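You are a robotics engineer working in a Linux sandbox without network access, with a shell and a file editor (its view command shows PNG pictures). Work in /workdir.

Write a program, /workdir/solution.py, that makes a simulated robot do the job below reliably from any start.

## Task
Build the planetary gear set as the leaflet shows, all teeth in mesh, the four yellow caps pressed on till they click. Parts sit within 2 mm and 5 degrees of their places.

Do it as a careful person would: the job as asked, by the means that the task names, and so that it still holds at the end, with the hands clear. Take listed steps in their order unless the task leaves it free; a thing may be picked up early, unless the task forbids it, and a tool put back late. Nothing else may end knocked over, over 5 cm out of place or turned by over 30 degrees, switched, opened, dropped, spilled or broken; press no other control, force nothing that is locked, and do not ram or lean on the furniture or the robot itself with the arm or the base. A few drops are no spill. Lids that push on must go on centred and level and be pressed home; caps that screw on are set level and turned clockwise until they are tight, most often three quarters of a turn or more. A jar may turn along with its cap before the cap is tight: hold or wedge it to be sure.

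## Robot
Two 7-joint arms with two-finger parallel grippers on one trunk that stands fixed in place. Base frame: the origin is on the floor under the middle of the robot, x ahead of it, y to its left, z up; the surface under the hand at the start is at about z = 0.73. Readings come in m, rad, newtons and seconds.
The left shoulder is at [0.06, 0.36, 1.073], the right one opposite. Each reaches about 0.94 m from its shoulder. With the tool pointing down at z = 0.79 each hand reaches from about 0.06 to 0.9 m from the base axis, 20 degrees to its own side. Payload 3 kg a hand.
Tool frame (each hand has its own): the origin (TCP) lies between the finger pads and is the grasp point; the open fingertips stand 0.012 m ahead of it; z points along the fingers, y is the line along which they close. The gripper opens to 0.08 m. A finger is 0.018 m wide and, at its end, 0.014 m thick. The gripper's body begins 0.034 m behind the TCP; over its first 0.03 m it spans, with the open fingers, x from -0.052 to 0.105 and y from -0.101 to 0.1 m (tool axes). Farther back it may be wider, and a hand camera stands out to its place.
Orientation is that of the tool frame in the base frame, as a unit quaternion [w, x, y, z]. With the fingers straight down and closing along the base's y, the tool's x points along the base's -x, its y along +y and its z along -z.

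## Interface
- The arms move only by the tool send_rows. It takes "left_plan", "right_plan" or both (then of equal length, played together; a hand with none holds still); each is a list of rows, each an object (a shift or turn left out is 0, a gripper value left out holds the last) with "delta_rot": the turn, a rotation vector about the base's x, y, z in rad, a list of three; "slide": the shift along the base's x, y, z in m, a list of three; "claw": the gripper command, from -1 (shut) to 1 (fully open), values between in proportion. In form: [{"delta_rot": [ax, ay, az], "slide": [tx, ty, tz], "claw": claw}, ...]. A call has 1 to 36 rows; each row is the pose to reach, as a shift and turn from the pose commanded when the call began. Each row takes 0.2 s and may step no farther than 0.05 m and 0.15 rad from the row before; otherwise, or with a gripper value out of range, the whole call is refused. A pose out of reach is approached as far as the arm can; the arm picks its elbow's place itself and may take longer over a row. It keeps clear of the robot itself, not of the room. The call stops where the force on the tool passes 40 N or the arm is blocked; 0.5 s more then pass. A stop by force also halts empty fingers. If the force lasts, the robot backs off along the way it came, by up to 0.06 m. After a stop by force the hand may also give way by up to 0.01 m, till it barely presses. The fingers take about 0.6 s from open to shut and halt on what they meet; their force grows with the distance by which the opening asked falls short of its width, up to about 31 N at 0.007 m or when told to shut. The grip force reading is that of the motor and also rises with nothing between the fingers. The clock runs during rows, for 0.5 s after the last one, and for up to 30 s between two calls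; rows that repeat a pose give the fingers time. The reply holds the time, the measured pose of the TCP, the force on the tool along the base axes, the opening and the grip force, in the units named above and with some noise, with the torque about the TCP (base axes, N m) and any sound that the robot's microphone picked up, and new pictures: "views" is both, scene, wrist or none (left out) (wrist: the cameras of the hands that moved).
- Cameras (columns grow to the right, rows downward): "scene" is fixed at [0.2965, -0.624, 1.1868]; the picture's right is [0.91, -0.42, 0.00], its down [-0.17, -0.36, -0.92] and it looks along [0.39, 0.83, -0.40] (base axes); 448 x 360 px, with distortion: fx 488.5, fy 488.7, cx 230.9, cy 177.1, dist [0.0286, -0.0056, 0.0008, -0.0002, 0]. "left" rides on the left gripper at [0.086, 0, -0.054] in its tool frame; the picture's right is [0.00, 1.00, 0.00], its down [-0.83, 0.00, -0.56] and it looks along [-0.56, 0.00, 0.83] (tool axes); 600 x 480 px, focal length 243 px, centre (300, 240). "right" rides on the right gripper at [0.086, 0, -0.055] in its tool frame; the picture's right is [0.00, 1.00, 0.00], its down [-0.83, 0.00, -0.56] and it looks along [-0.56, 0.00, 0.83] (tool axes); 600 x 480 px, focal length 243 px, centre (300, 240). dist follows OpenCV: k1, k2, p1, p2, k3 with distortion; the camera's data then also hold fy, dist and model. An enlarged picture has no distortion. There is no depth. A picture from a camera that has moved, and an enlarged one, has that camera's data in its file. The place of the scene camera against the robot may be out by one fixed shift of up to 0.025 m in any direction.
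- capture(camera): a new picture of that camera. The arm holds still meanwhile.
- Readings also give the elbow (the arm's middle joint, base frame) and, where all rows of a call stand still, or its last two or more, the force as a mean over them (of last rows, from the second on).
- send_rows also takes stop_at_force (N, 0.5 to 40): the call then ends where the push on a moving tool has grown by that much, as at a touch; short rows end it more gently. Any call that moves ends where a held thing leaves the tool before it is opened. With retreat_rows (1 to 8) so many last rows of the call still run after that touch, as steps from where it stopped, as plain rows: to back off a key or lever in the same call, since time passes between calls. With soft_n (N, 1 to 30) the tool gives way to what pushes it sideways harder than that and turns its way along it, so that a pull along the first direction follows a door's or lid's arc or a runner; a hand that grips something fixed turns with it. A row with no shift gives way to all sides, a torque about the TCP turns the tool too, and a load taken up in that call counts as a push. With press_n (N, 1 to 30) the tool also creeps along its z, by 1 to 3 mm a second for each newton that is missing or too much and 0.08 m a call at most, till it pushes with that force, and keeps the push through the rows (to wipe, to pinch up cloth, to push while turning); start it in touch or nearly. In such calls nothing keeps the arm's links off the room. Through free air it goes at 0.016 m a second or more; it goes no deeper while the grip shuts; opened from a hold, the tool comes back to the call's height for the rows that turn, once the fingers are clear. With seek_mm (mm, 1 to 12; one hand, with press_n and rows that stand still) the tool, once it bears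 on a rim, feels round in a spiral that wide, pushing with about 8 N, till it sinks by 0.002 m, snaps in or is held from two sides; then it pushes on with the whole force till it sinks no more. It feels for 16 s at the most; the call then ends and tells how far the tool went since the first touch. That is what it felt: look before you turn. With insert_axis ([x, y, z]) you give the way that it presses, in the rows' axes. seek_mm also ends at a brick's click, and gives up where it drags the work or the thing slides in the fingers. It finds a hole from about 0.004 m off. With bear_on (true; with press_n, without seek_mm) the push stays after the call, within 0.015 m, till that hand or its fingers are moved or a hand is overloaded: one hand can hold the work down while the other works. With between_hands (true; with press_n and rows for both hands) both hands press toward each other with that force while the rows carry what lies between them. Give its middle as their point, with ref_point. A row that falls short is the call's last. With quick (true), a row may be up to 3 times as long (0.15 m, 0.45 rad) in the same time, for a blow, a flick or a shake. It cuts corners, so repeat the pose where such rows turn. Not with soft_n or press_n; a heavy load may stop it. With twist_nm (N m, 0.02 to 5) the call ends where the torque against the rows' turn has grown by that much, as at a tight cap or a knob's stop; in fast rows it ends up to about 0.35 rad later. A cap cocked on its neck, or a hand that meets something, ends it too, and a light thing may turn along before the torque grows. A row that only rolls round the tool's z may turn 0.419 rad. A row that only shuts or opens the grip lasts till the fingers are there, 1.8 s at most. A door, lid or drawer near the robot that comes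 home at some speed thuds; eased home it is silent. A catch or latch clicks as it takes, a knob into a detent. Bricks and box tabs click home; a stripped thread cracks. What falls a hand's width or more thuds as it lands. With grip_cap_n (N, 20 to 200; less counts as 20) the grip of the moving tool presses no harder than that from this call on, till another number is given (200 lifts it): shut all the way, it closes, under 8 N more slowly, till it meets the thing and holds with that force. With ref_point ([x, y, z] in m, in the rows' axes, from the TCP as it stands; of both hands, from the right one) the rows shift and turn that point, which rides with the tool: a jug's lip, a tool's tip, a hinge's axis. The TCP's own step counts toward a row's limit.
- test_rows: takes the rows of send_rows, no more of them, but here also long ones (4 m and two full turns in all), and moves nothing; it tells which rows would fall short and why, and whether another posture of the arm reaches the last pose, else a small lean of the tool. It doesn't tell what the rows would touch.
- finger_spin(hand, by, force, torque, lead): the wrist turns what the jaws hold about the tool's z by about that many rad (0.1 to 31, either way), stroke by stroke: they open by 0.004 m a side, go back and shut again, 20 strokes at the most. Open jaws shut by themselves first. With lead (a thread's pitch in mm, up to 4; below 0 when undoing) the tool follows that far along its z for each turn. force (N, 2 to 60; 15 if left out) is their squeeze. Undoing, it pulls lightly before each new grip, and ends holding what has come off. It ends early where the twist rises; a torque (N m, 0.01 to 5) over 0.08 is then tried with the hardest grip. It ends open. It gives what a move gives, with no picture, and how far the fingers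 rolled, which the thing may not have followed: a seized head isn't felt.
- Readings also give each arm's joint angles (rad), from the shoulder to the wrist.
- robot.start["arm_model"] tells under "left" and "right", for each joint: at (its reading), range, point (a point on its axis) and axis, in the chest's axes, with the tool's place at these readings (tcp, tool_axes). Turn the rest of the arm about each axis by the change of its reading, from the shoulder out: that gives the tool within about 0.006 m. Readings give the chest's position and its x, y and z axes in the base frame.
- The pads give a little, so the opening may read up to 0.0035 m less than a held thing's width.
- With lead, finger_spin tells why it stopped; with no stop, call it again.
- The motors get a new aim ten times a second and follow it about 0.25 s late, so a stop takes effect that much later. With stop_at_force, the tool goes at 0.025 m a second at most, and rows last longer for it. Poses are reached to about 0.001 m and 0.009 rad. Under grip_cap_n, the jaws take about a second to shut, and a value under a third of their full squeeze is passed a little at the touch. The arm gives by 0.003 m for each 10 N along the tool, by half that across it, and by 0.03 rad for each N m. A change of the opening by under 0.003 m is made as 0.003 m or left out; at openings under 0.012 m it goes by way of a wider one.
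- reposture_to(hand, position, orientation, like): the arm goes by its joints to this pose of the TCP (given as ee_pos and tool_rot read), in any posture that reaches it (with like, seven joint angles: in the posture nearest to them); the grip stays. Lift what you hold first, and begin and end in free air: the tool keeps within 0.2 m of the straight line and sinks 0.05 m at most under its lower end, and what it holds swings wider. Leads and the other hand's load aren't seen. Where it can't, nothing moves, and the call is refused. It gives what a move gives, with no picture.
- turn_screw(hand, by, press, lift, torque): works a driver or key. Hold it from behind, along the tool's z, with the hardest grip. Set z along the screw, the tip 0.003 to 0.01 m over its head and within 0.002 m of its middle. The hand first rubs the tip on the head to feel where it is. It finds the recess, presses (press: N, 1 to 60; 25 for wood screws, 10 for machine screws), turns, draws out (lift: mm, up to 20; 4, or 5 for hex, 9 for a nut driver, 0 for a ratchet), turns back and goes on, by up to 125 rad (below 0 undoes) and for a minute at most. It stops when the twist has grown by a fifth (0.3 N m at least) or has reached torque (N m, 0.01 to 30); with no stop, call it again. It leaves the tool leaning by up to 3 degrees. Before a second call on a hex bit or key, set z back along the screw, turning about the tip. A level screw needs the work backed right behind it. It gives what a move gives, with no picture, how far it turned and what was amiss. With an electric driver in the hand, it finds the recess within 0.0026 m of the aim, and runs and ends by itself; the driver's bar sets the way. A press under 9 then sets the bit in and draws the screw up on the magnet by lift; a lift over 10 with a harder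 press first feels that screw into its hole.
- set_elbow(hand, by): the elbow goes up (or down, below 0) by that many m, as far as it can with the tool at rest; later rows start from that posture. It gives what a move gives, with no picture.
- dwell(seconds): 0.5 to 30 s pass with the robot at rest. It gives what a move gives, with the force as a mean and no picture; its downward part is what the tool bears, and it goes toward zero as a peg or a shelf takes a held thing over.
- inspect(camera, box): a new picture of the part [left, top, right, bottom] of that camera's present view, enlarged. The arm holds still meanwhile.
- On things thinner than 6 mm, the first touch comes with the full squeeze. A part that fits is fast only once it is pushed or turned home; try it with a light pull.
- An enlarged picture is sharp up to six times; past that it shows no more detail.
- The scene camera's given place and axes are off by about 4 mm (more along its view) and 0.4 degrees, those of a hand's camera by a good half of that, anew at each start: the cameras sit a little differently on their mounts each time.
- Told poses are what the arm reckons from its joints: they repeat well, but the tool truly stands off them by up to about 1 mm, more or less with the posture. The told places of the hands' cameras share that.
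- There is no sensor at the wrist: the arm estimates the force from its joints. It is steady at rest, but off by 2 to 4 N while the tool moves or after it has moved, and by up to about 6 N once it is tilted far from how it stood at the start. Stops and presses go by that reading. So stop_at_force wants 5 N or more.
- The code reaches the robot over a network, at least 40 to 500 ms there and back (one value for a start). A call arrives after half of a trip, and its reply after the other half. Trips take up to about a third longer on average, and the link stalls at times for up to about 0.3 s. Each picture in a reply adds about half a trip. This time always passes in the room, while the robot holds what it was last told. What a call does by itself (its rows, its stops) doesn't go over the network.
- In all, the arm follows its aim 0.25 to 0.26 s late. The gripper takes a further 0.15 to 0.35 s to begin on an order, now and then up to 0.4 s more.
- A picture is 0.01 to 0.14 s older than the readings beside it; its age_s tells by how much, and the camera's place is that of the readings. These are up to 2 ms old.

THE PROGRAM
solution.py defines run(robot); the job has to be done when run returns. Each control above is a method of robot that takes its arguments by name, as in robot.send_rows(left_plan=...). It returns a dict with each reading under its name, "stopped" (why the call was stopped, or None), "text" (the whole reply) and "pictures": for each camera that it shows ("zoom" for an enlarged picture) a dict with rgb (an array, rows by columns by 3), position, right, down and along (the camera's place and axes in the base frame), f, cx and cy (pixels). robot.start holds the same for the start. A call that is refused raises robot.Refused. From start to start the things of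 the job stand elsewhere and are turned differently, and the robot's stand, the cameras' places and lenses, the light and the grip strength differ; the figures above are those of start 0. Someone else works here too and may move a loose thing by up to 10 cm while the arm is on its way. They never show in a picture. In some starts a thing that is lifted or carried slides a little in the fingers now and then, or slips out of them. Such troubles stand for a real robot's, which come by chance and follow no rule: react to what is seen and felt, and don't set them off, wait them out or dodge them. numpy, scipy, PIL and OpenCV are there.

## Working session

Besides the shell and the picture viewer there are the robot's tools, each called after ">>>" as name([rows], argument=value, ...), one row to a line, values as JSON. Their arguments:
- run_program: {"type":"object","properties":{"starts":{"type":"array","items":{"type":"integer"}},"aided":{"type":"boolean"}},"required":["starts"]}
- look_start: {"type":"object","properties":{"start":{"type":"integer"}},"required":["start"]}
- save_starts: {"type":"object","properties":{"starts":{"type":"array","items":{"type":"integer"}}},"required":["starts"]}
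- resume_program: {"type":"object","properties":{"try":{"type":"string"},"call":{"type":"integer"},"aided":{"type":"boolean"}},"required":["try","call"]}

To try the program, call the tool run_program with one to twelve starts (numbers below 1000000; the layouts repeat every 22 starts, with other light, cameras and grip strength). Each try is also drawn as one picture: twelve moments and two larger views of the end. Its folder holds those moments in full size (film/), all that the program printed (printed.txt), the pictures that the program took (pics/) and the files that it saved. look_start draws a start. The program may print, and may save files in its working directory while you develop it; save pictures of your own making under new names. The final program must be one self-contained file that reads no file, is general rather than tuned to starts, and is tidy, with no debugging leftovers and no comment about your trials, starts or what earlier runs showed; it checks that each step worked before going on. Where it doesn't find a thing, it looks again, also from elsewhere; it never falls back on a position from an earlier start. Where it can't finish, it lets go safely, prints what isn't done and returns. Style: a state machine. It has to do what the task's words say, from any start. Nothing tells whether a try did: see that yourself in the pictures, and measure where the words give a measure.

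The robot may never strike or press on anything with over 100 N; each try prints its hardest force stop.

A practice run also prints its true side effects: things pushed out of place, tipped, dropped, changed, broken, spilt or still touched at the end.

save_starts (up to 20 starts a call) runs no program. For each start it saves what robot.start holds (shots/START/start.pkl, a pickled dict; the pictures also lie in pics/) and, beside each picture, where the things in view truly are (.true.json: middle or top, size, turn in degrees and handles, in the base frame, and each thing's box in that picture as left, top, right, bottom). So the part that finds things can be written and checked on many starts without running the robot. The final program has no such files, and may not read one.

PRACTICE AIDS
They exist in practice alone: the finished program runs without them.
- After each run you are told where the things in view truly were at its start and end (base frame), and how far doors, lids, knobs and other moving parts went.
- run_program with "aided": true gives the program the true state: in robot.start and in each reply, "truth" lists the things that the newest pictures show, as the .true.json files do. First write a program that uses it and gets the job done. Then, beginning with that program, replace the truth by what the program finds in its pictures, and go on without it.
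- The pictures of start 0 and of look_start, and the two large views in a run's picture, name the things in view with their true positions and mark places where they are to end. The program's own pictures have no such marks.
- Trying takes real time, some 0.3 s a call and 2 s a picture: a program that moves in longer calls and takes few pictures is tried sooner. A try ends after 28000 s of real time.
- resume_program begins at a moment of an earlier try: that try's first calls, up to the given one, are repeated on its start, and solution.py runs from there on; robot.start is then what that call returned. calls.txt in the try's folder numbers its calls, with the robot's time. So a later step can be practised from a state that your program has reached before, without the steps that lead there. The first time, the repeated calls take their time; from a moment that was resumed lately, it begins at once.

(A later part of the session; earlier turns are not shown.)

View /workdir/runs/008_start16/film.png

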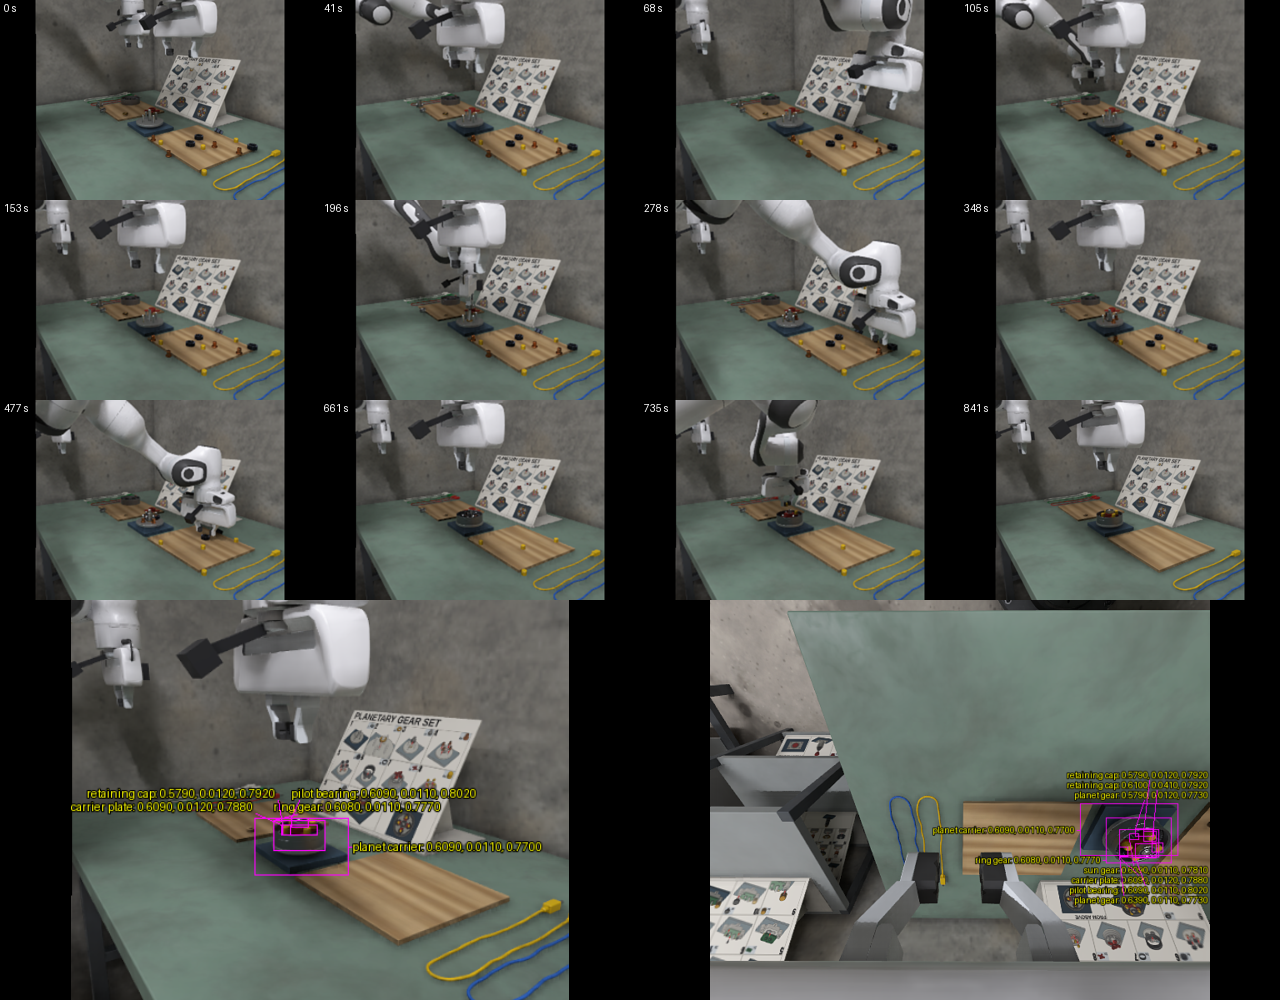

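```bash
cd /workdir && grep -n -v '^ #' runs/008_start16/log.txt | cut -c1-200 | sed -n 1,150p
```

```text
1:== look_around None None call 0 t 0 rt 0
9:   v4 carrier q 0.69 n 660 at [607.2  11.4 770.9] tilt 0.0 find carrier
13:   calibrated right [610.13  11.63 730.  ] 88.10533747229991 [0.09 1.56 2.02] [-0.12 -0.1   0.15] 0.6224298133475898
18:   calibrated left [608.95  11.03 730.  ] 88.2893697758698 [ 1.26 -0.79  2.07] [ 0.09 -0.05 -0.15] 0.6650072148599119
32:   examine [722.   389.   750.88] [('ring gear', 0.62, 257)]
33:   v21 ring gear q 0.62 n 701 at [715.2 390.7 754.1] tilt 1.1 examine hover -0.8
35:   examine [723.  186.  743.5] [('carrier plate', 0.74, 193)]
36:   v22 carrier plate q 0.74 n 398 at [728.6 186.7 746.8] tilt 0.3 examine hover 0.2
38:   examine [550.  422.  751.5] [('sun gear', 0.7, 127), ('planet gear', 0.52, 64), ('pilot bearing', 0.47, 30)]
39:   v23 sun gear q 0.70 n 279 at [549.8 417.7 755.4] tilt 0.2 examine hover 0.6
42:   examine [ 687. -193.  743.] [('planet gear', 0.62, 82), ('pilot bearing', 0.28, 9)]
43:   v24 planet gear q 0.62 n 221 at [ 682.7 -197.5  747.1] tilt 0.4 examine hover 1.0
45:   examine [ 625. -219.  743.] [('planet gear', 0.62, 83), ('pilot bearing', 0.28, 8)]
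46:   v25 planet gear q 0.62 n 223 at [ 622.5 -222.4  747.2] tilt 0.3 examine hover 1.1
49:   examine [534. 334. 743.] [('planet gear', 0.29, 11), ('pilot bearing', 0.83, 156)]
50:   v26 pilot bearing q 0.83 n 268 at [535.3 333.9 741. ] tilt 23.5 examine hover 0.1
52:   examine [804. 638. 743.] [('planet gear', 0.53, 43)]
53:   v27 planet gear q 0.53 n 153 at [806.8 640.7 738.3] tilt 83.3 examine hover -7.4
55:   examine [804. 638. 743.] [('planet gear', 0.5, 38)]
56:   v28 planet gear q 0.50 n 156 at [807.  639.7 739.9] tilt 91.5 examine hover -5.4
59:   examine [ 786. -195.  743.] [('planet gear', 0.68, 100)]
60:   v29 planet gear q 0.68 n 230 at [ 785.3 -194.3  745.4] tilt 36.2 examine hover 1.5
62:   examine [ 770. -351.  743.] [('planet gear', 0.66, 92)]
63:   v30 planet gear q 0.66 n 223 at [ 769.2 -352.6  746.9] tilt 0.5 examine hover 0.8
65:   examine [ 543.   -119.    745.27] [('bush', 0.69, 92)]
66:   v31 bush q 0.69 n 208 at [ 544.7 -117.3  748.6] tilt 0.2 examine hover 0.3
68:   examine [ 679.   -277.    745.27] [('bush', 0.73, 101)]
69:   v32 bush q 0.73 n 209 at [ 680.1 -275.5  748.6] tilt 0.1 examine hover 0.3
71:   examine [ 706.   -351.    745.27] [('bush', 0.72, 98)]
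72:   v33 bush q 0.72 n 208 at [ 707.8 -350.5  748.9] tilt 0.3 examine hover 0.5
74:   examine [ 529.   -227.    745.27] [('bush', 0.73, 98)]
75:   v34 bush q 0.73 n 206 at [ 531.1 -228.3  739.8] tilt 0.1 examine hover 0.5
77:   examine [591. 193. 738.] [('thrust ring', 0.84, 104)]
78:   v35 thrust ring q 0.84 n 177 at [590.6 196.  749. ] tilt 1.9 examine hover 7.5
80:   examine [ 772.  -285.   742.5] [('cap', 0.81, 44)]
81:   v36 cap q 0.81 n 78 at [ 770.2 -287.9  745.4] tilt 0.1 examine hover -0.1
83:   examine [ 549.  -158.   742.5] [('cap', 0.82, 46)]
84:   v37 cap q 0.82 n 80 at [ 549.1 -158.6  745.6] tilt 0.1 examine hover 0.1
86:   examine [ 643.  -261.   742.5] [('cap', 0.82, 45)]
87:   v38 cap q 0.82 n 78 at [ 640.2 -264.7  745.8] tilt 0.1 examine hover 0.3
89:   examine [ 547.  -367.   742.5] [('cap', 0.84, 47)]
90:   v39 cap q 0.84 n 80 at [ 547.2 -367.4  736.8] tilt 0.1 examine hover 0.3
91:stock [('ring ', [715, 391, 754], 1), ('carri', [729, 187, 747], 0), ('sun g', [550, 418, 755], 0), ('plane', [683, -197, 747], 0), ('plane', [623, -222, 747], 0), ('pilot', [535, 334, 741], 23), (
92:== choose None None call 124 t 145.3 rt 172
95:   plan left cost 0.7 direct True tilt 2 pitch 0 held [ 0.   0.  11.5] lean -1 roll 1 twist 0 gap 33.0
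96:== take thrust ring None call 127 t 156.3 rt 184
98:   v40 thrust ring q 0.78 n 177 at [589.7 195.4 749.3] tilt 0.1 pregrasp shift [-0.91 -0.68  0.31]
103:   v41 thrust ring q 0.74 n 166 at [590.3 195.1 769.7] tilt 0.4 held moved [-0.01 -0.52  0.02] 0.4
104:== carry thrust ring None call 134 t 163.0 rt 193
106:== line_up thrust ring None call 136 t 166.2 rt 199
107:   v42 thrust ring q 0.74 n 165 at [609.   10.7 816.2] tilt 0.1 held moved [ 0.22 -0.1  -0.19] 0.1
108:   v42 carrier q 0.77 n 586 at [608.6  11.2 770. ] tilt 0.0 carrier moved [-0.39  0.21  0.05] -0.05
109:   off [ 0.4  -0.58  0.17] tilt 0.1
111:   v43 thrust ring q 0.74 n 165 at [608.6  10.8 816.2] tilt 0.1 held moved [ 0.02 -0.01 -0.01] 0.0
112:   v43 carrier q 0.78 n 581 at [608.8  11.  770.2] tilt 0.0 carrier moved [ 0.24 -0.22  0.18] 0.01
113:   off [-0.2  -0.18 -0.01] tilt 0.1
115:   v44 thrust ring q 0.74 n 165 at [608.6  10.8 816.2] tilt 0.1 held moved [ 0.02 -0.   -0.02] 0.0
116:   v44 carrier q 0.78 n 581 at [608.8  11.  770.2] tilt 0.0 carrier moved [-0.01 -0.02 -0.02] -0.00
117:   off [-0.18 -0.18 -0.  ] tilt 0.1
118:== insert thrust ring None call 141 t 168.6 rt 205
120:   above seat 4.7 [0.2  0.15 4.66]
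123:== check thrust ring None call 144 t 177.5 rt 218
124:   v45 carrier q 0.78 n 710 at [608.9  11.  770.3] tilt 0.0 carrier moved [ 0.12 -0.    0.04] 0.01
125:   v45 thrust ring q 0.78 n 71 at [608.9  11.2 764.6] tilt 0.7 seat off [-0.05  0.14  0.32] height 0.10
126:PRINT The thrust ring is in place.
127:== choose thrust ring None call 145 t 177.5 rt 219
129:   plan left cost 0.0 direct True tilt 0 pitch 0 held [ 0.    0.   28.75] lean 0 roll 0 twist 0 gap 29.0
130:== take sun gear None call 147 t 184.7 rt 228
132:   v46 sun gear q 0.71 n 328 at [550.1 417.6 754.7] tilt 0.1 pregrasp shift [ 0.28 -0.09 -0.48]
137:   v47 sun gear q 0.70 n 267 at [549.4 417.4 774.2] tilt 0.1 held moved [-0.1  -0.21  0.1 ] 0.1
138:== carry sun gear None call 154 t 191.5 rt 240
140:== line_up sun gear None call 156 t 196.3 rt 248
141:   v48 sun gear q 0.67 n 273 at [609.9  10.9 831.5] tilt 0.1 held moved [ 0.01  0.04 -0.03] 0.1
142:   v48 carrier q 0.73 n 573 at [608.6  11.2 770.1] tilt 0.0 carrier moved [-0.28  0.2  -0.15] -0.01
143:   off [ 1.28 -0.26  1.88] tilt 0.1
145:   v49 sun gear q 0.69 n 272 at [608.6  10.6 830.1] tilt 0.1 held moved [ 0.02 -0.   -0.  ] 0.0
146:   v49 carrier q 0.74 n 570 at [608.7  11.1 770.5] tilt 0.0 carrier moved [ 0.05 -0.08  0.38] -0.02
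147:   off [-0.11 -0.55  0.15] tilt 0.1
149:   v50 sun gear q 0.68 n 272 at [609.3  11.4 829.3] tilt 0.1 held moved [-0.01 -0.    0.  ] 0.0
150:   v50 carrier q 0.74 n 565 at [608.8  11.  770.1] tilt 0.0 carrier moved [ 0.14 -0.08 -0.4 ] 0.03
151:   off [ 0.42  0.41 -0.3 ] tilt 0.1
153:   v51 sun gear q 0.69 n 271 at [607.8  11.2 830.2] tilt 0.1 held moved [-0.02  0.01  0.01] 0.0
154:   v51 carrier q 0.75 n 563 at [608.7  11.1 770.2] tilt 0.0 carrier moved [-0.1   0.1   0.11] -0.04
155:   off [-0.89  0.11  0.51] tilt 0.1
157:   v52 sun gear q 0.70 n 273 at [608.8  11.  829.1] tilt 0.4 held moved [ 0.05  0.   -0.01] 0.0
158:   v52 carrier q 0.74 n 566 at [608.6  11.1 770.3] tilt 0.0 carrier moved [-0.09  0.    0.11] -0.01
159:   off [ 0.27 -0.23 -0.72] tilt 0.4
161:== insert sun gear None call 166 t 202.6 rt 262
163:   above seat 0.3 [0.26 0.13 0.31]
166:== check sun gear None call 169 t 211.2 rt 274
167:   v53 carrier q 0.73 n 697 at [608.8  11.2 770.2] tilt 0.0 carrier moved [ 0.21  0.03 -0.13] 0.09
168:   v53 sun gear q 0.73 n 149 at [608.8  11.2 782.3] tilt 0.3 seat off [0.08 0.   0.65] height 0.74
169:PRINT The sun gear is in place.
170:== choose sun gear None call 170 t 211.2 rt 276
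172:   plan left cost 0.3 direct True tilt 0 pitch 0 held [ 0.   0.  17.6] lean -0 roll 0 twist -10 gap 19.4
173:== take bush 3 call 172 t 217.4 rt 284
175:   v54 bush q 0.75 n 227 at [ 543.7 -118.1  748.3] tilt 0.1 pregrasp shift [-1.03 -0.72 -0.3 ]
180:   v55 bush q 0.69 n 152 at [ 543.1 -118.8  768.3] tilt 0.4 held moved [-0.41 -0.24  0.22] 0.5
181:== carry bush 3 call 179 t 224.2 rt 295
183:== line_up bush 3 call 181 t 227.7 rt 301
184:   v56 bush q 0.74 n 153 at [639.1  10.6 824.9] tilt 0.3 held moved [ 0.07 -0.12 -0.12] 0.2
185:   v56 carrier q 0.72 n 439 at [609.1  11.  770.2] tilt 0.0 carrier moved [ 0.21 -0.21 -0.  ] -0.01
186:   off [ 0.02  0.46 18.49] tilt 0.3
188:   v57 bush q 0.72 n 152 at [638.2   9.5 806.4] tilt 0.4 held moved [ 0.   -0.   -0.01] 0.0
189:   v57 carrier q 0.75 n 394 at [608.7  10.9 770.2] tilt 0.0 carrier moved [-0.41 -0.09  0.05] -0.00
190:   off [-0.42 -0.46 -0.07] tilt 0.4
192:   v58 bush q 0.72 n 153 at [639.2  10.3 806.5] tilt 0.4 held moved [-0.06  0.08  0.04] 0.1
193:   v58 carrier q 0.75 n 397 at [609.   10.8 770.1] tilt 0.0 carrier moved [ 0.36 -0.09 -0.12] -0.01
194:   off [0.14 0.31 0.09] tilt 0.4
196:   v59 bush q 0.72 n 153 at [638.8  10.3 806.4] tilt 0.2 held moved [-0.01  0.01  0.  ] 0.0
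197:   v59 carrier q 0.75 n 393 at [608.7  10.8 770.1] tilt 0.0 carrier moved [-0.31  0.06  0.04] -0.00
198:   off [ 0.17  0.39 -0.01] tilt 0.2
200:   v60 bush q 0.71 n 153 at [638.8  10.3 806.5] tilt 0.2 held moved [-0.  0.  0.] 0.0
201:   v60 carrier q 0.74 n 395 at [608.7  10.9 770.2] tilt 0.0 carrier moved [-0.02  0.02  0.03] 0.01
202:   off [0.19 0.36 0.07] tilt 0.2
204:== insert bush 3 call 191 t 234.2 rt 318
206:   above seat 0.7 [ 0.18 -0.14  0.71]
209:== check bush 3 call 194 t 242.0 rt 330
210:   v61 carrier q 0.78 n 470 at [609.2  10.8 769.9] tilt 0.0 carrier moved [ 0.51 -0.03 -0.25] -0.00
211:   v61 bush q 0.73 n 72 at [638.9   9.9 771.5] tilt 0.3 seat off [-0.26 -0.09  0.3 ] height -0.06
212:PRINT The bush is in place.
213:== choose bush 3 call 195 t 242.0 rt 331
216:   plan right cost 0.3 direct True tilt 0 pitch 0 held [ 0.   0.  17.6] lean 0 roll -0 twist -0 gap 19.4
217:== take bush 0 call 198 t 250.4 rt 340
219:   v62 bush q 0.73 n 230 at [ 680.1 -275.6  748.4] tilt 0.1 pregrasp shift [ 0.03 -0.08 -0.17]
224:   v63 bush q 0.66 n 173 at [ 680.1 -275.7  768.1] tilt 0.4 held moved [-0.46  0.22 -0.1 ] 0.4
225:== carry bush 0 call 205 t 257.7 rt 351
227:== line_up bush 0 call 207 t 261.8 rt 360
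228:   v64 bush q 0.70 n 175 at [610.3  40.9 823.7] tilt 0.9 held moved [ 0.25  0.27 -0.24] 0.7
229:   v64 carrier q 0.71 n 422 at [610.   11.3 769.6] tilt 0.0 carrier moved [ 0.76  0.5  -0.31] -0.14
230:   off [-0.8  -0.46 17.77] tilt 0.9
232:   v65 bush q 0.69 n 174 at [611.2  41.3 806.4] tilt 0.2 held moved [ 0.07  0.01 -0.05] 0.1
233:   v65 carrier q 0.65 n 374 at [610.   11.7 770. ] tilt 0.0 carrier moved [0.07 0.36 0.43] 0.01
234:   off [ 0.21 -0.34  0.08] tilt 0.2
236:   v66 bush q 0.68 n 174 at [611.1  41.5 806.5] tilt 0.1 held moved [ 0.04  0.01 -0.03] 0.0
237:   v66 carrier q 0.65 n 367 at [610.   11.7 770.1] tilt 0.0 carrier moved [-0.04 -0.02  0.01] -0.01
238:   off [ 0.15 -0.19  0.12] tilt 0.1
239:== insert bush 0 call 212 t 264.6 rt 368
241:   above seat -0.1 [-0.35  0.57 -0.14]
244:== check bush 0 call 215 t 272.8 rt 381
245:   v67 carrier q 0.72 n 433 at [610.1  11.6 770. ] tilt 0.0 carrier moved [ 0.09 -0.06 -0.04] -0.07
246:   v67 bush q 0.71 n 85 at [611.   41.6 771.7] tilt 0.3 seat off [-0.11  0.09  0.47] height 0.53
247:PRINT The bush is in place.
248:== choose bush 0 call 216 t 272.8 rt 383
250:   plan right cost 0.3 direct True tilt 0 pitch 0 held [ 0.   0.  17.6] lean 0 roll -0 twist -0 gap 19.4
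251:== take bush 2 call 218 t 278.4 rt 389
253:   v68 bush q 0.73 n 227 at [ 708.1 -350.7  748.5] tilt 0.1 pregrasp shift [ 0.3  -0.24 -0.35]
258:PRINT Trouble: the bush has left the fingers
259:== recover bush 2 call 224 t 285.6 rt 399
261:== locate bush 2 call 225 t 287.2 rt 401
```

```bash
cd /workdir && grep -n 'STOP' runs/008_start16/log.txt | cut -c1-420; grep -n 'STOP' runs/008_start4/log.txt | cut -c1-420; grep -n "#54 " runs/008_start5/log.txt
```

```text
257: #224 r t286 p [ 708.1 -350.8  776.8] e [-0.1 -0.1  0.3] 0.0 F [-0.4, -1.0, -0.1] gap 0.0  STOP stopped in row 3 (right hand): the held thing left the tool; the commanded pose is now the measured one 
319: #263 r t328 p [555.7 -82.9 809.4] e [-19.7 -92.4 -23.7] 10.4 F [-1.2, -1.0, -0.2] gap 0.0  STOP stopped in row 5 (right hand): the held thing left the tool; the commanded pose is now the measured one 
477: #365 r t462 p [ 676.  -160.   805.6] e [  67.5 -141.6  -24.4] 34.6 F [-2.0, -0.5, -0.3] gap 0.0  STOP stopped in row 7 (right hand): the held thing left the tool; the commanded pose is now the measured one 
582: #436 l t548 p [579.1  11.8 780. ] e [ 0.4 -0.2  0.4] 0.0 F [1.6, 1.3, 1.8] gap 30.4 stop_at_force STOP stopped in row 13 (left hand): the force on the tool changed by as much as was asked; the commanded pose now lies on the row's lin 
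612: #454 l t573 p [570.1 -20.7 808.1] e [-0.  -0.4 13.3] 0.2 F [0.8, 0.9, -3.4] gap 4.6 stop_at_force STOP stopped in row 12 (left hand): the force on the tool changed by as much as was asked; the commanded pose now lies on the row's lin 
664: #487 r t616 p [580.3  52.4 798. ] e [1.6 1.4 4.4] 0.7 F [1.4, 2.7, -3.1] gap 4.6 stop_at_force STOP stopped in row 14 (right hand): the force on the tool changed by as much as was asked; the commanded pose now lies on the row's li 
796: #567 r t717 p [638.4  10.1 797.9] e [ 1.1  0.2 -4.2] 0.3 F [-0.3, 0.6, 0.0] gap 14.3 press_n,insert_axis STOP stopped in row 5 (right hand): the force on the tool passed its limit at 40 N (the readings are from after the stop); the commande ['heard: snap', 'stops so far: 1, the hardest at 40 N']
840: #593 r t745 p [610.2  39.5 797.9] e [ 0.   1.  -4.9] 0.2 F [-0.2, -1.4, 1.6] gap 14.3 press_n,insert_axis STOP stopped in row 5 (right hand): the force on the tool passed its limit at 40 N (the readings are from after the stop); the commande ['heard: snap', 'stops so far: 2, the hardest at 40 N']
884: #619 r t772 p [608.7 -14.2 797.8] e [-0.2  1.  -4.9] 0.1 F [-0.4, -0.1, -0.9] gap 14.3 press_n,insert_axis STOP stopped in row 4 (right hand): the force on the tool passed its limit at 40 N (the readings are from after the stop); the commande ['heard: snap', 'stops so far: 3, the hardest at 40 N']
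929: #646 r t802 p [582.5  12.6 797.9] e [ 1.1 -0.2 -5.8] 0.2 F [-1.6, -1.1, -0.4] gap 14.3 press_n,insert_axis STOP stopped in row 5 (right hand): the force on the tool passed its limit at 40 N (the readings are from after the stop); the commande ['heard: snap', 'stops so far: 4, the hardest at 40 N']
460: #357 l t464 p [730.3 107.2 793.7] e [ 0.8 -0.5 14.7] 0.2 F [0.6, -0.1, -1.2] gap 29.8 stop_at_force STOP stopped in row 11 (left hand): the force on the tool changed by as much as was asked; the commanded pose now lies on the row's lin 
526: #398 r t519 p [ 799.5 -178.1  785.3] e [ 351.3 -216.3   21.2] 44.2 F [0.4, 0.1, 0.8] gap 0.0  STOP stopped in row 4 (right hand): the held thing left the tool; the commanded pose is now the measured one 
591: #447 l t584 p [696.6  83.9 796. ] e [ 0.4 -0.  14.4] 0.1 F [-0.9, 0.1, -0.8] gap 30.1 stop_at_force STOP stopped in row 11 (left hand): the force on the tool changed by as much as was asked; the commanded pose now lies on the row's lin 
656: #513 l t661 p [685.9  46.6 809. ] e [-0.3 -0.4 14.7] 0.3 F [-2.4, 0.4, -5.4] gap 4.2 stop_at_force STOP stopped in row 12 (left hand): the force on the tool changed by as much as was asked; the commanded pose now lies on the row's lin 
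26: #54 l t58 p [ 379.8  359.4 1029.4] e [-0.2 -0.6 -0.6] 0.4 F [-0.7, -0.1, 0.4] gap 80.0  STOP stopped in row 18 (left hand): the arm was blocked (forearm on something outside); the commanded pose is now the measured one ['the left forearm leant on something, up to 13 N', 'stops so far: 1']
```

```bash
cd /workdir && sed -n '253,275p;305,330p' runs/008_start16/log.txt | cut -c1-190; echo; sed -n '466,485p;596,690p' runs/008_start16/log.txt | cut -c1-190 | grep -v 'carrier q'
```

```text
   v68 bush q 0.73 n 227 at [ 708.1 -350.7  748.5] tilt 0.1 pregrasp shift [ 0.3  -0.24 -0.35]
 #221 r t281 p [ 707.1 -350.8  776.4] e [-1.  -0.1 -0.4] 0.5 F [-2.1, -0.5, -0.3] gap 17.8   
 #222 r t283 p [ 708.2 -350.6  756.7] e [ 0.1  0.1 -0.1] 0.4 F [-1.4, -0.8, 0.2] gap 17.8 stop_at_force  
 #223 r t284 p [ 708.2 -350.7  756.5] e [ 0.  -0.1 -0.2] 0.0 F [-1.3, -0.8, 0.1] gap 11.9   
 #224 r t286 p [ 708.1 -350.8  776.8] e [-0.1 -0.1  0.3] 0.0 F [-0.4, -1.0, -0.1] gap 0.0  STOP stopped in row 3 (right hand): the held thing left the tool; the commanded pose is now the mea
PRINT Trouble: the bush has left the fingers
== recover bush 2 call 224 t 285.6 rt 399
 #225 r t287 p [ 708.1 -350.5  816.4] e [-0.   0.5 -0.4] 0.0 F [-1.4, -0.1, -1.1] gap 0.0   
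== locate bush 2 call 225 t 287.2 rt 401
 #227 r t288 p [ 759.6 -351.1  839.2] e [-0.9 -0.5  0.3] 0.3 F [-1.4, -1.6, -0.1] gap 0.0   
   examine [ 708.1 -350.8  742. ] [('bush', 0.68, 91)]
   v69 bush q 0.68 n 210 at [ 708.5 -351.5  748.8] tilt 0.4 examine hover 0.4
== choose bush 2 call 228 t 288.4 rt 403
 #230 r t292 p [ 708.7 -350.9  786.8] e [ 0.2  0.5 -0.3] 0.3 F [-1.4, -0.9, -0.4] gap 0.0   
   plan right cost 0.3 direct True tilt 0 pitch 0 held [ 0.   0.  17.6] lean 0 roll -0 twist -0 gap 19.4
== take bush 2 call 230 t 291.8 rt 408
 #231 r t293 p [ 708.9 -350.7  787. ] e [0.2 0.2 0.2] 0.0 F [-1.4, -1.0, -0.5] gap 18.9   
   v70 bush q 0.73 n 227 at [ 708.6 -351.2  748.5] tilt 0.2 pregrasp shift [ 0.05  0.33 -0.23]
 #233 r t294 p [ 708.3 -351.5  776.9] e [-0.2 -0.4  0.1] 0.3 F [-1.6, -1.2, 0.0] gap 18.9   
 #234 r t296 p [ 708.5 -351.6  757.1] e [-0.  -0.5  0.3] 0.5 F [-0.5, -0.4, -0.4] gap 18.9 stop_at_force  
 #235 r t298 p [ 708.5 -351.6  757. ] e [ 0.   0.  -0.1] 0.0 F [-0.5, -0.5, -0.4] gap 11.9   
 #236 r t299 p [ 708.5 -351.3  776.6] e [ 0.   0.3 -0.4] 0.1 F [-1.7, -0.6, -1.2] gap 11.9   
   v71 bush q 0.65 n 179 at [ 708.3 -351.3  768.1] tilt 0.3 held moved [-0.38 -0.54 -0.24] 0.3
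   v77 bush q 0.71 n 101 at [609.  -18.9 772. ] tilt 0.3 seat off [-0.25 -0.39  0.73] height 0.01
PRINT The bush is in place.
== choose bush 2 call 252 t 314.7 rt 448
 #254 r t320 p [ 523.8 -228.6  778.1] e [-1.3  0.4 -0. ] 0.3 F [-0.5, 0.9, -0.4] gap 17.8   
   plan right cost 1.0 direct True tilt 0 pitch 0 held [-6.   0.  17.6] lean 0 roll 0 twist -10 gap 19.4
== take bush 1 call 254 t 319.5 rt 454
 #255 r t320 p [ 523.9 -228.9  778.2] e [ 0.1 -0.3  0.1] 0.1 F [-0.3, 0.4, -1.0] gap 17.8   
   v78 bush q 0.74 n 225 at [ 530.9 -228.6  739.5] tilt 0.1 pregrasp shift [-0.15 -0.32 -0.27]
 #257 r t322 p [ 524.7 -229.2  767.4] e [-0.3  0.1 -0.5] 0.3 F [-0.4, 0.7, 0.9] gap 17.8   
 #258 r t324 p [ 525.1 -229.3  748.1] e [ 0.1 -0.1  0.2] 0.3 F [-0.6, -1.4, 0.4] gap 17.8 stop_at_force  
 #259 r t325 p [ 525.  -229.3  748.1] e [-0.1  0.   0. ] 0.0 F [-0.6, -1.4, 0.3] gap 11.9   
 #260 r t326 p [ 525.  -229.   771.8] e [ 0.   0.3 -0. ] 0.1 F [-1.2, 0.2, -1.3] gap 11.9   
   v79 bush q 0.64 n 170 at [ 530.7 -228.4  763. ] tilt 0.4 held moved [-0.31  0.02 -0.26] 0.3
== carry bush 1 call 261 t 325.9 rt 464
 #263 r t328 p [555.7 -82.9 809.4] e [-19.7 -92.4 -23.7] 10.4 F [-1.2, -1.0, -0.2] gap 0.0  STOP stopped in row 5 (right hand): the held thing left the tool; the commanded pose is now the me
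PRINT Trouble: stopped in row 5 (right hand): the held thing left the tool; the commanded pose is now the measured one
== recover bush 1 call 263 t 327.8 rt 467
 #264 r t329 p [555.5 -81.7 849.7] e [-0.   0.7  0.3] 0.0 F [-0.3, 0.4, 0.6] gap 0.0   
== locate bush 1 call 264 t 329.2 rt 469
 #266 r t330 p [601.7 -57.9 839.4] e [-0.  -0.1  0.5] 0.1 F [-1.2, 0.0, -0.2] gap 0.0   
   examine [555.7 -82.9 742. ] [('bush', 0.36, 14)]
   v80 bush q 0.36 n 134 at [570.4 -76.8 752.3] tilt 84.5 examine hover 12.0
 #269 r t336 p [539.4 -72.4 827.3] e [-0.4  0.4 -0.4] 0.3 F [-0.5, -1.3, 0.0] gap 0.0   
   examine [555.7 -82.9 742. ] [('bush', 0.39, 19)]
   v81 bush q 0.39 n 136 at [561.3 -73.3 751. ] tilt 109.6 examine hover 12.0
== search bush 1 call 270 t 335.5 rt 479

 #356 r t453 p [ 769.1 -353.7  784. ] e [-0.  -1.3  0.6] 0.4 F [-1.6, 0.1, -0.2] gap 36.0   
   plan right cost 0.2 direct True tilt 1 pitch 0 held [ 0.   0.  13.5] lean 0 roll -0 twist -0 gap 38.2
== take planet gear 2 call 356 t 452.6 rt 648
 #357 r t454 p [ 768.8 -353.3  783.7] e [-0.3  0.4 -0.3] 0.1 F [-1.1, -0.2, 0.4] gap 38.8   
   v108 planet gear q 0.67 n 234 at [ 768.7 -352.5  746.5] tilt 0.4 pregrasp shift [-0.53  0.12 -0.41]
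 #359 r t455 p [ 768.7 -353.   772.5] e [ 0.1 -0.7 -0.5] 0.3 F [-1.6, -0.4, 0.1] gap 38.8   
 #360 r t457 p [ 768.6 -352.   753. ] e [-0.   0.5 -0. ] 0.3 F [-0.4, -0.1, -0.3] gap 38.8 stop_at_force  
 #361 r t458 p [ 768.6 -352.2  754.2] e [ 0.  -0.2  1.2] 0.5 F [-0.8, 0.3, 1.0] gap 30.4   
 #362 r t460 p [ 768.9 -351.6  773.5] e [ 0.3  0.6 -0.7] 0.0 F [-0.3, -1.2, -1.3] gap 30.4   
   v109 planet gear q 0.65 n 219 at [ 769.  -351.7  765.7] tilt 0.5 held moved [-0.07  0.4  -0.16] 0.5
== carry planet gear 2 call 363 t 459.6 rt 657
 #365 r t462 p [ 676.  -160.   805.6] e [  67.5 -141.6  -24.4] 34.6 F [-2.0, -0.5, -0.3] gap 0.0  STOP stopped in row 7 (right hand): the held thing left the tool; the commanded pose is now 
PRINT Trouble: stopped in row 7 (right hand): the held thing left the tool; the commanded pose is now the measured one
== recover planet gear 2 call 365 t 462.1 rt 660
 #366 r t464 p [ 675.6 -159.8  845.8] e [-0.2  0.   0.2] 0.1 F [-1.6, -1.0, -0.7] gap 0.0   
== locate planet gear 2 call 366 t 463.7 rt 661
 #368 r t465 p [ 711.4 -122.6  839.9] e [ 0.1 -0.9 -0.9] 0.4 F [-1.7, -1.2, -0.5] gap 0.0   
   examine [ 676. -160.  742.] [('planet gear', 0.13, -15)]
   v110 planet gear q 0.13 n 127 at [ 672.2 -169.4  739.3] tilt 93.7 examine hover -15.2
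== search planet gear 2 call 369 t 464.9 rt 665
 #444 l t559 p [718.4 341.6 792.2] e [0.4 0.2 0.6] 0.4 F [0.6, 0.3, 0.9] gap 12.6   
 #445 l t561 p [718.1 340.9 771.3] e [ 0.1 -0.2 -0.3] 0.4 F [-0.6, 1.2, 1.3] gap 12.6 stop_at_force  
 #446 l t562 p [718.4 341.  771.4] e [0.3 0.1 0.1] 0.6 F [0.4, 1.9, 0.2] gap 4.2   
 #447 l t564 p [718.4 340.9 791. ] e [ 0.  -0.1 -0.4] 0.5 F [1.1, 0.7, -5.4] gap 4.6   
   v132 ring gear q 0.50 n 584 at [714.9 389.8 772.3] tilt 2.1 held moved [-0.4  -1.41 -0.8 ] 1.7
== carry ring gear None call 448 t 563.6 rt 815
 #450 l t568 p [570.9 -21.  846.8] e [-0.1 -0.4  0.2] 0.5 F [-0.9, 0.8, -3.6] gap 4.6   
== line_up ring gear None call 450 t 568.1 rt 821
   v133 ring gear q 0.55 n 572 at [608.5  10.3 829.5] tilt 0.5 held moved [ 0.45 -0.45 -1.1 ] 0.9
   off [ 0.04 -0.81 17.03] tilt 0.5
 #452 l t570 p [570.4 -20.1 829.3] e [ 0.1  0.5 -0.2] 0.4 F [-0.1, 2.3, -3.1] gap 4.6   
   v134 ring gear q 0.52 n 567 at [608.2  11.  811.8] tilt 0.6 held moved [-0.08 -0.15 -0.16] 0.3
   off [-0.18 -0.04 -0.64] tilt 0.6
== insert ring gear None call 453 t 569.8 rt 825
 #454 l t573 p [570.1 -20.7 808.1] e [-0.  -0.4 13.3] 0.2 F [0.8, 0.9, -3.4] gap 4.6 stop_at_force STOP stopped in row 12 (left hand): the force on the tool changed by as much as was asked; 
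   above seat 13.3 [-0.29 -0.24 13.35]
 #455 l t575 p [570.2 -20.  806. ] e [ 0.1  0.7 -2.1] 0.4 F [0.2, 1.6, 2.2] gap 4.2 press_n,insert_axis  
   above seat 11.5
 #456 l t577 p [570.2 -20.1 806.2] e [ 0.  -0.1  0.2] 0.4 F [0.4, 0.9, 0.2] gap 12.3   
 #457 l t580 p [570.1 -19.4 876.8] e [-0.1  0.7 -2.4] 0.8 F [2.1, 1.1, -3.0] gap 12.3   
== check ring gear None call 457 t 580.0 rt 860
   v135 ring gear q 0.59 n 408 at [609.1  11.7 790.5] tilt 2.0 seat off [ 0.87  0.64 13.16] height 14.01
 #460 l t583 p [609.   11.6 833.8] e [0.3 0.2 0.7] 0.3 F [-0.5, 0.3, 0.9] gap 12.3   
   v136 ring gear q 0.54 n 322 at [608.8  11.5 790.3] tilt 2.3 seat off [ 0.51  0.52 13.15] height 12.53
== locate ring gear None call 461 t 583.4 rt 866
 #463 l t587 p [631.2 -31.9 908. ] e [-0.3  0.4 -0.5] 0.3 F [0.7, 0.9, -1.1] gap 12.3   
   examine [608.69  11.25 789.83] [('ring gear', 0.57, 239)]
   v137 ring gear q 0.57 n 739 at [608.8  11.8 790. ] tilt 2.1 examine hover 11.1
== choose ring gear None call 464 t 586.7 rt 871
 #465 l t594 p [ 381.   360.4 1029.7] e [ 1.   0.4 -0.3] 0.4 F [-0.4, 0.7, -0.6] gap 12.3   
 #467 r t598 p [576.3  50.4 837.1] e [-0.2 -0.   0.5] 0.2 F [-1.2, -0.7, -0.6] gap 39.9   
   plan right cost 0.3 direct True tilt 2 pitch 0 held [  0.   -50.07  31.75] lean 2 roll -0 twist 1 gap 12.5
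== take ring gear None call 467 t 597.5 rt 882
 #468 r t599 p [576.4  50.5 836.8] e [ 0.1  0.1 -0.3] 0.1 F [-1.4, -0.7, -1.2] gap 11.9   
   v138 ring gear q 0.56 n 684 at [610.3  11.8 790.2] tilt 1.9 pregrasp shift [1.49 0.01 0.11]
 #470 r t600 p [577.8  50.6 827.5] e [-0.2  0.2  0.8] 0.2 F [-1.7, -0.5, -0.3] gap 11.9   
 #471 r t602 p [578.1  50.4 805.6] e [ 0.   0.1 -1.1] 0.2 F [-0.3, -0.9, -0.1] gap 11.9 stop_at_force  
 #472 r t603 p [577.8  50.4 806.6] e [-0.3  0.   1. ] 0.4 F [-1.4, -0.5, -2.1] gap 4.6   
 #473 r t604 p [578.1  50.6 826.3] e [ 0.3  0.2 -1. ] 0.5 F [-0.9, -0.5, -5.1] gap 4.6   
   v139 ring gear q 0.55 n 574 at [610.9  12.4 809.2] tilt 2.9 held moved [-0.62  0.56 -0.28] 0.9
== carry ring gear None call 474 t 604.0 rt 899
 #476 r t606 p [577.   50.1 847.4] e [-1.5 -0.8  0.8] 0.5 F [-0.4, -0.7, -4.6] gap 4.6   
== line_up ring gear None call 476 t 605.7 rt 902
   v140 ring gear q 0.57 n 559 at [608.   10.6 831.3] tilt 0.2 held moved [-0.04  0.27 -0.18] 0.3
   off [-1.72 -0.52 19.04] tilt 0.2
 #478 r t607 p [579.2  51.9 828.5] e [-0.3  1.3 -0.2] 0.2 F [0.3, -1.0, -4.1] gap 4.6   
   v141 ring gear q 0.56 n 560 at [609.8  12.  811.7] tilt 0.4 held moved [ 0.09 -0.1  -0.22] 0.1
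   off [ 0.14  0.53 -0.25] tilt 0.4
 #480 r t609 p [578.4  50.6 828.2] e [-0.7 -0.3 -0.5] 0.5 F [-0.3, 0.2, -4.4] gap 4.6   
   v142 ring gear q 0.58 n 564 at [609.7  11.3 810.8] tilt 0.8 held moved [-0.24  0.27 -0.54] 0.8
   off [-0.14  0.28 -1.12] tilt 0.8
 #482 r t610 p [579.3  50.6 829.2] e [ 0.1 -0.1  0.7] 0.2 F [-0.7, -0.2, -4.9] gap 4.6   
   v143 ring gear q 0.62 n 548 at [610.   11.  812.1] tilt 0.5 held moved [-0.12  0.14 -0.22] 0.3
   off [ 0.23 -0.25  0.11] tilt 0.5
 #484 r t611 p [578.3  50.9 828.4] e [-0.8  0.2 -0.2] 0.2 F [-2.0, -0.6, -5.1] gap 4.6   
   v144 ring gear q 0.62 n 549 at [609.2  11.5 812. ] tilt 0.2 held moved [-0.   -0.02 -0.02] 0.0
   off [-0.54 -0.    0.13] tilt 0.2
 #486 r t612 p [578.7  51.  828.1] e [-0.5  0.1 -0.4] 0.2 F [-1.3, -0.4, -5.4] gap 4.6   
== insert ring gear None call 486 t 612.3 rt 915
 #487 r t616 p [580.3  52.4 798. ] e [1.6 1.4 4.4] 0.7 F [1.4, 2.7, -3.1] gap 4.6 stop_at_force STOP stopped in row 14 (right hand): the force on the tool changed by as much as was asked; th
   above seat 4.9 [1.49 1.47 4.91]
 #488 r t618 p [580.   52.3 797.4] e [-0.3 -0.1 -0.6] 0.2 F [2.6, 3.7, 0.7] gap 4.6 press_n,insert_axis  
   above seat 4.3
 #489 r t620 p [580.1  52.6 797.7] e [0.1 0.3 0.3] 0.8 F [-0.3, -0.9, -0.1] gap 12.6   
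 #490 r t623 p [579.1  50.9 867.9] e [-1.  -1.7 -2.8] 1.2 F [-0.6, -0.8, -1.2] gap 12.6   
== check ring gear None call 490 t 622.9 rt 955
   v145 ring gear q 0.35 n 388 at [610.8  11.4 784.7] tilt 2.8 seat off [ 0.9  -0.68  7.27] height 8.44
 #493 r t627 p [610.   10.7 831.1] e [-0.6  0.5 -0.4] 0.4 F [0.3, -0.3, -0.4] gap 12.6   
   v146 ring gear q 0.35 n 307 at [610.9  11.5 782.2] tilt 2.1 seat off [ 0.22 -0.48  5.45] height 4.82
== locate ring gear None call 494 t 627.1 rt 963
 #496 r t630 p [629.9  54.2 899.7] e [-1.7 -0.2  0.5] 0.4 F [-0.6, -0.4, -1.0] gap 12.6   
   examine [609.96  11.31 782.3 ] [('ring gear', 0.63, 274)]
   v147 ring gear q 0.63 n 722 at [611.2  12.1 783.6] tilt 7.8 examine hover -0.0
== choose ring gear None call 497 t 630.4 rt 967
 #499 r t635 p [571.   44.2 829.3] e [-0.6 -0.4  0.2] 0.5 F [-1.0, -1.1, 0.1] gap 12.6   
   plan right cost 0.3 direct True tilt 8 pitch 0 held [  0.   -50.07  31.75] lean -8 roll -1 twist 15 gap 12.5
== take ring gear None call 499 t 635.4 rt 973
 #500 r t636 p [571.1  44.3 829.5] e [0.1 0.1 0.2] 0.0 F [-0.9, -1.2, 0.0] gap 12.6   
   v148 ring gear q 0.66 n 637 at [611.5  12.  783.7] tilt 8.1 pregrasp shift [ 0.28 -0.15  0.09]
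 #502 r t637 p [571.4  44.8 819. ] e [-0.7  0.5 -0.2] 0.3 F [-0.3, -0.2, 0.2] gap 12.6   
 #503 r t639 p [572.2  44.5 799.9] e [-0.2  0.5  0.7] 0.3 F [-0.9, -0.9, -0.8] gap 12.6 stop_at_force  
 #504 r t641 p [572.3  44.5 799.9] e [0.1 0.  0. ] 0.2 F [-0.5, -0.9, -0.6] gap 4.2   
 #505 r t642 p [572.2  44.3 832.1] e [-0.1 -0.2 -0.6] 0.4 F [-0.9, -0.5, -5.4] gap 4.6   
   v149 ring gear q 0.62 n 572 at [610.7  11.9 813.1] tilt 8.0 held moved [-1.84  1.42 -2.96] 3.6
```

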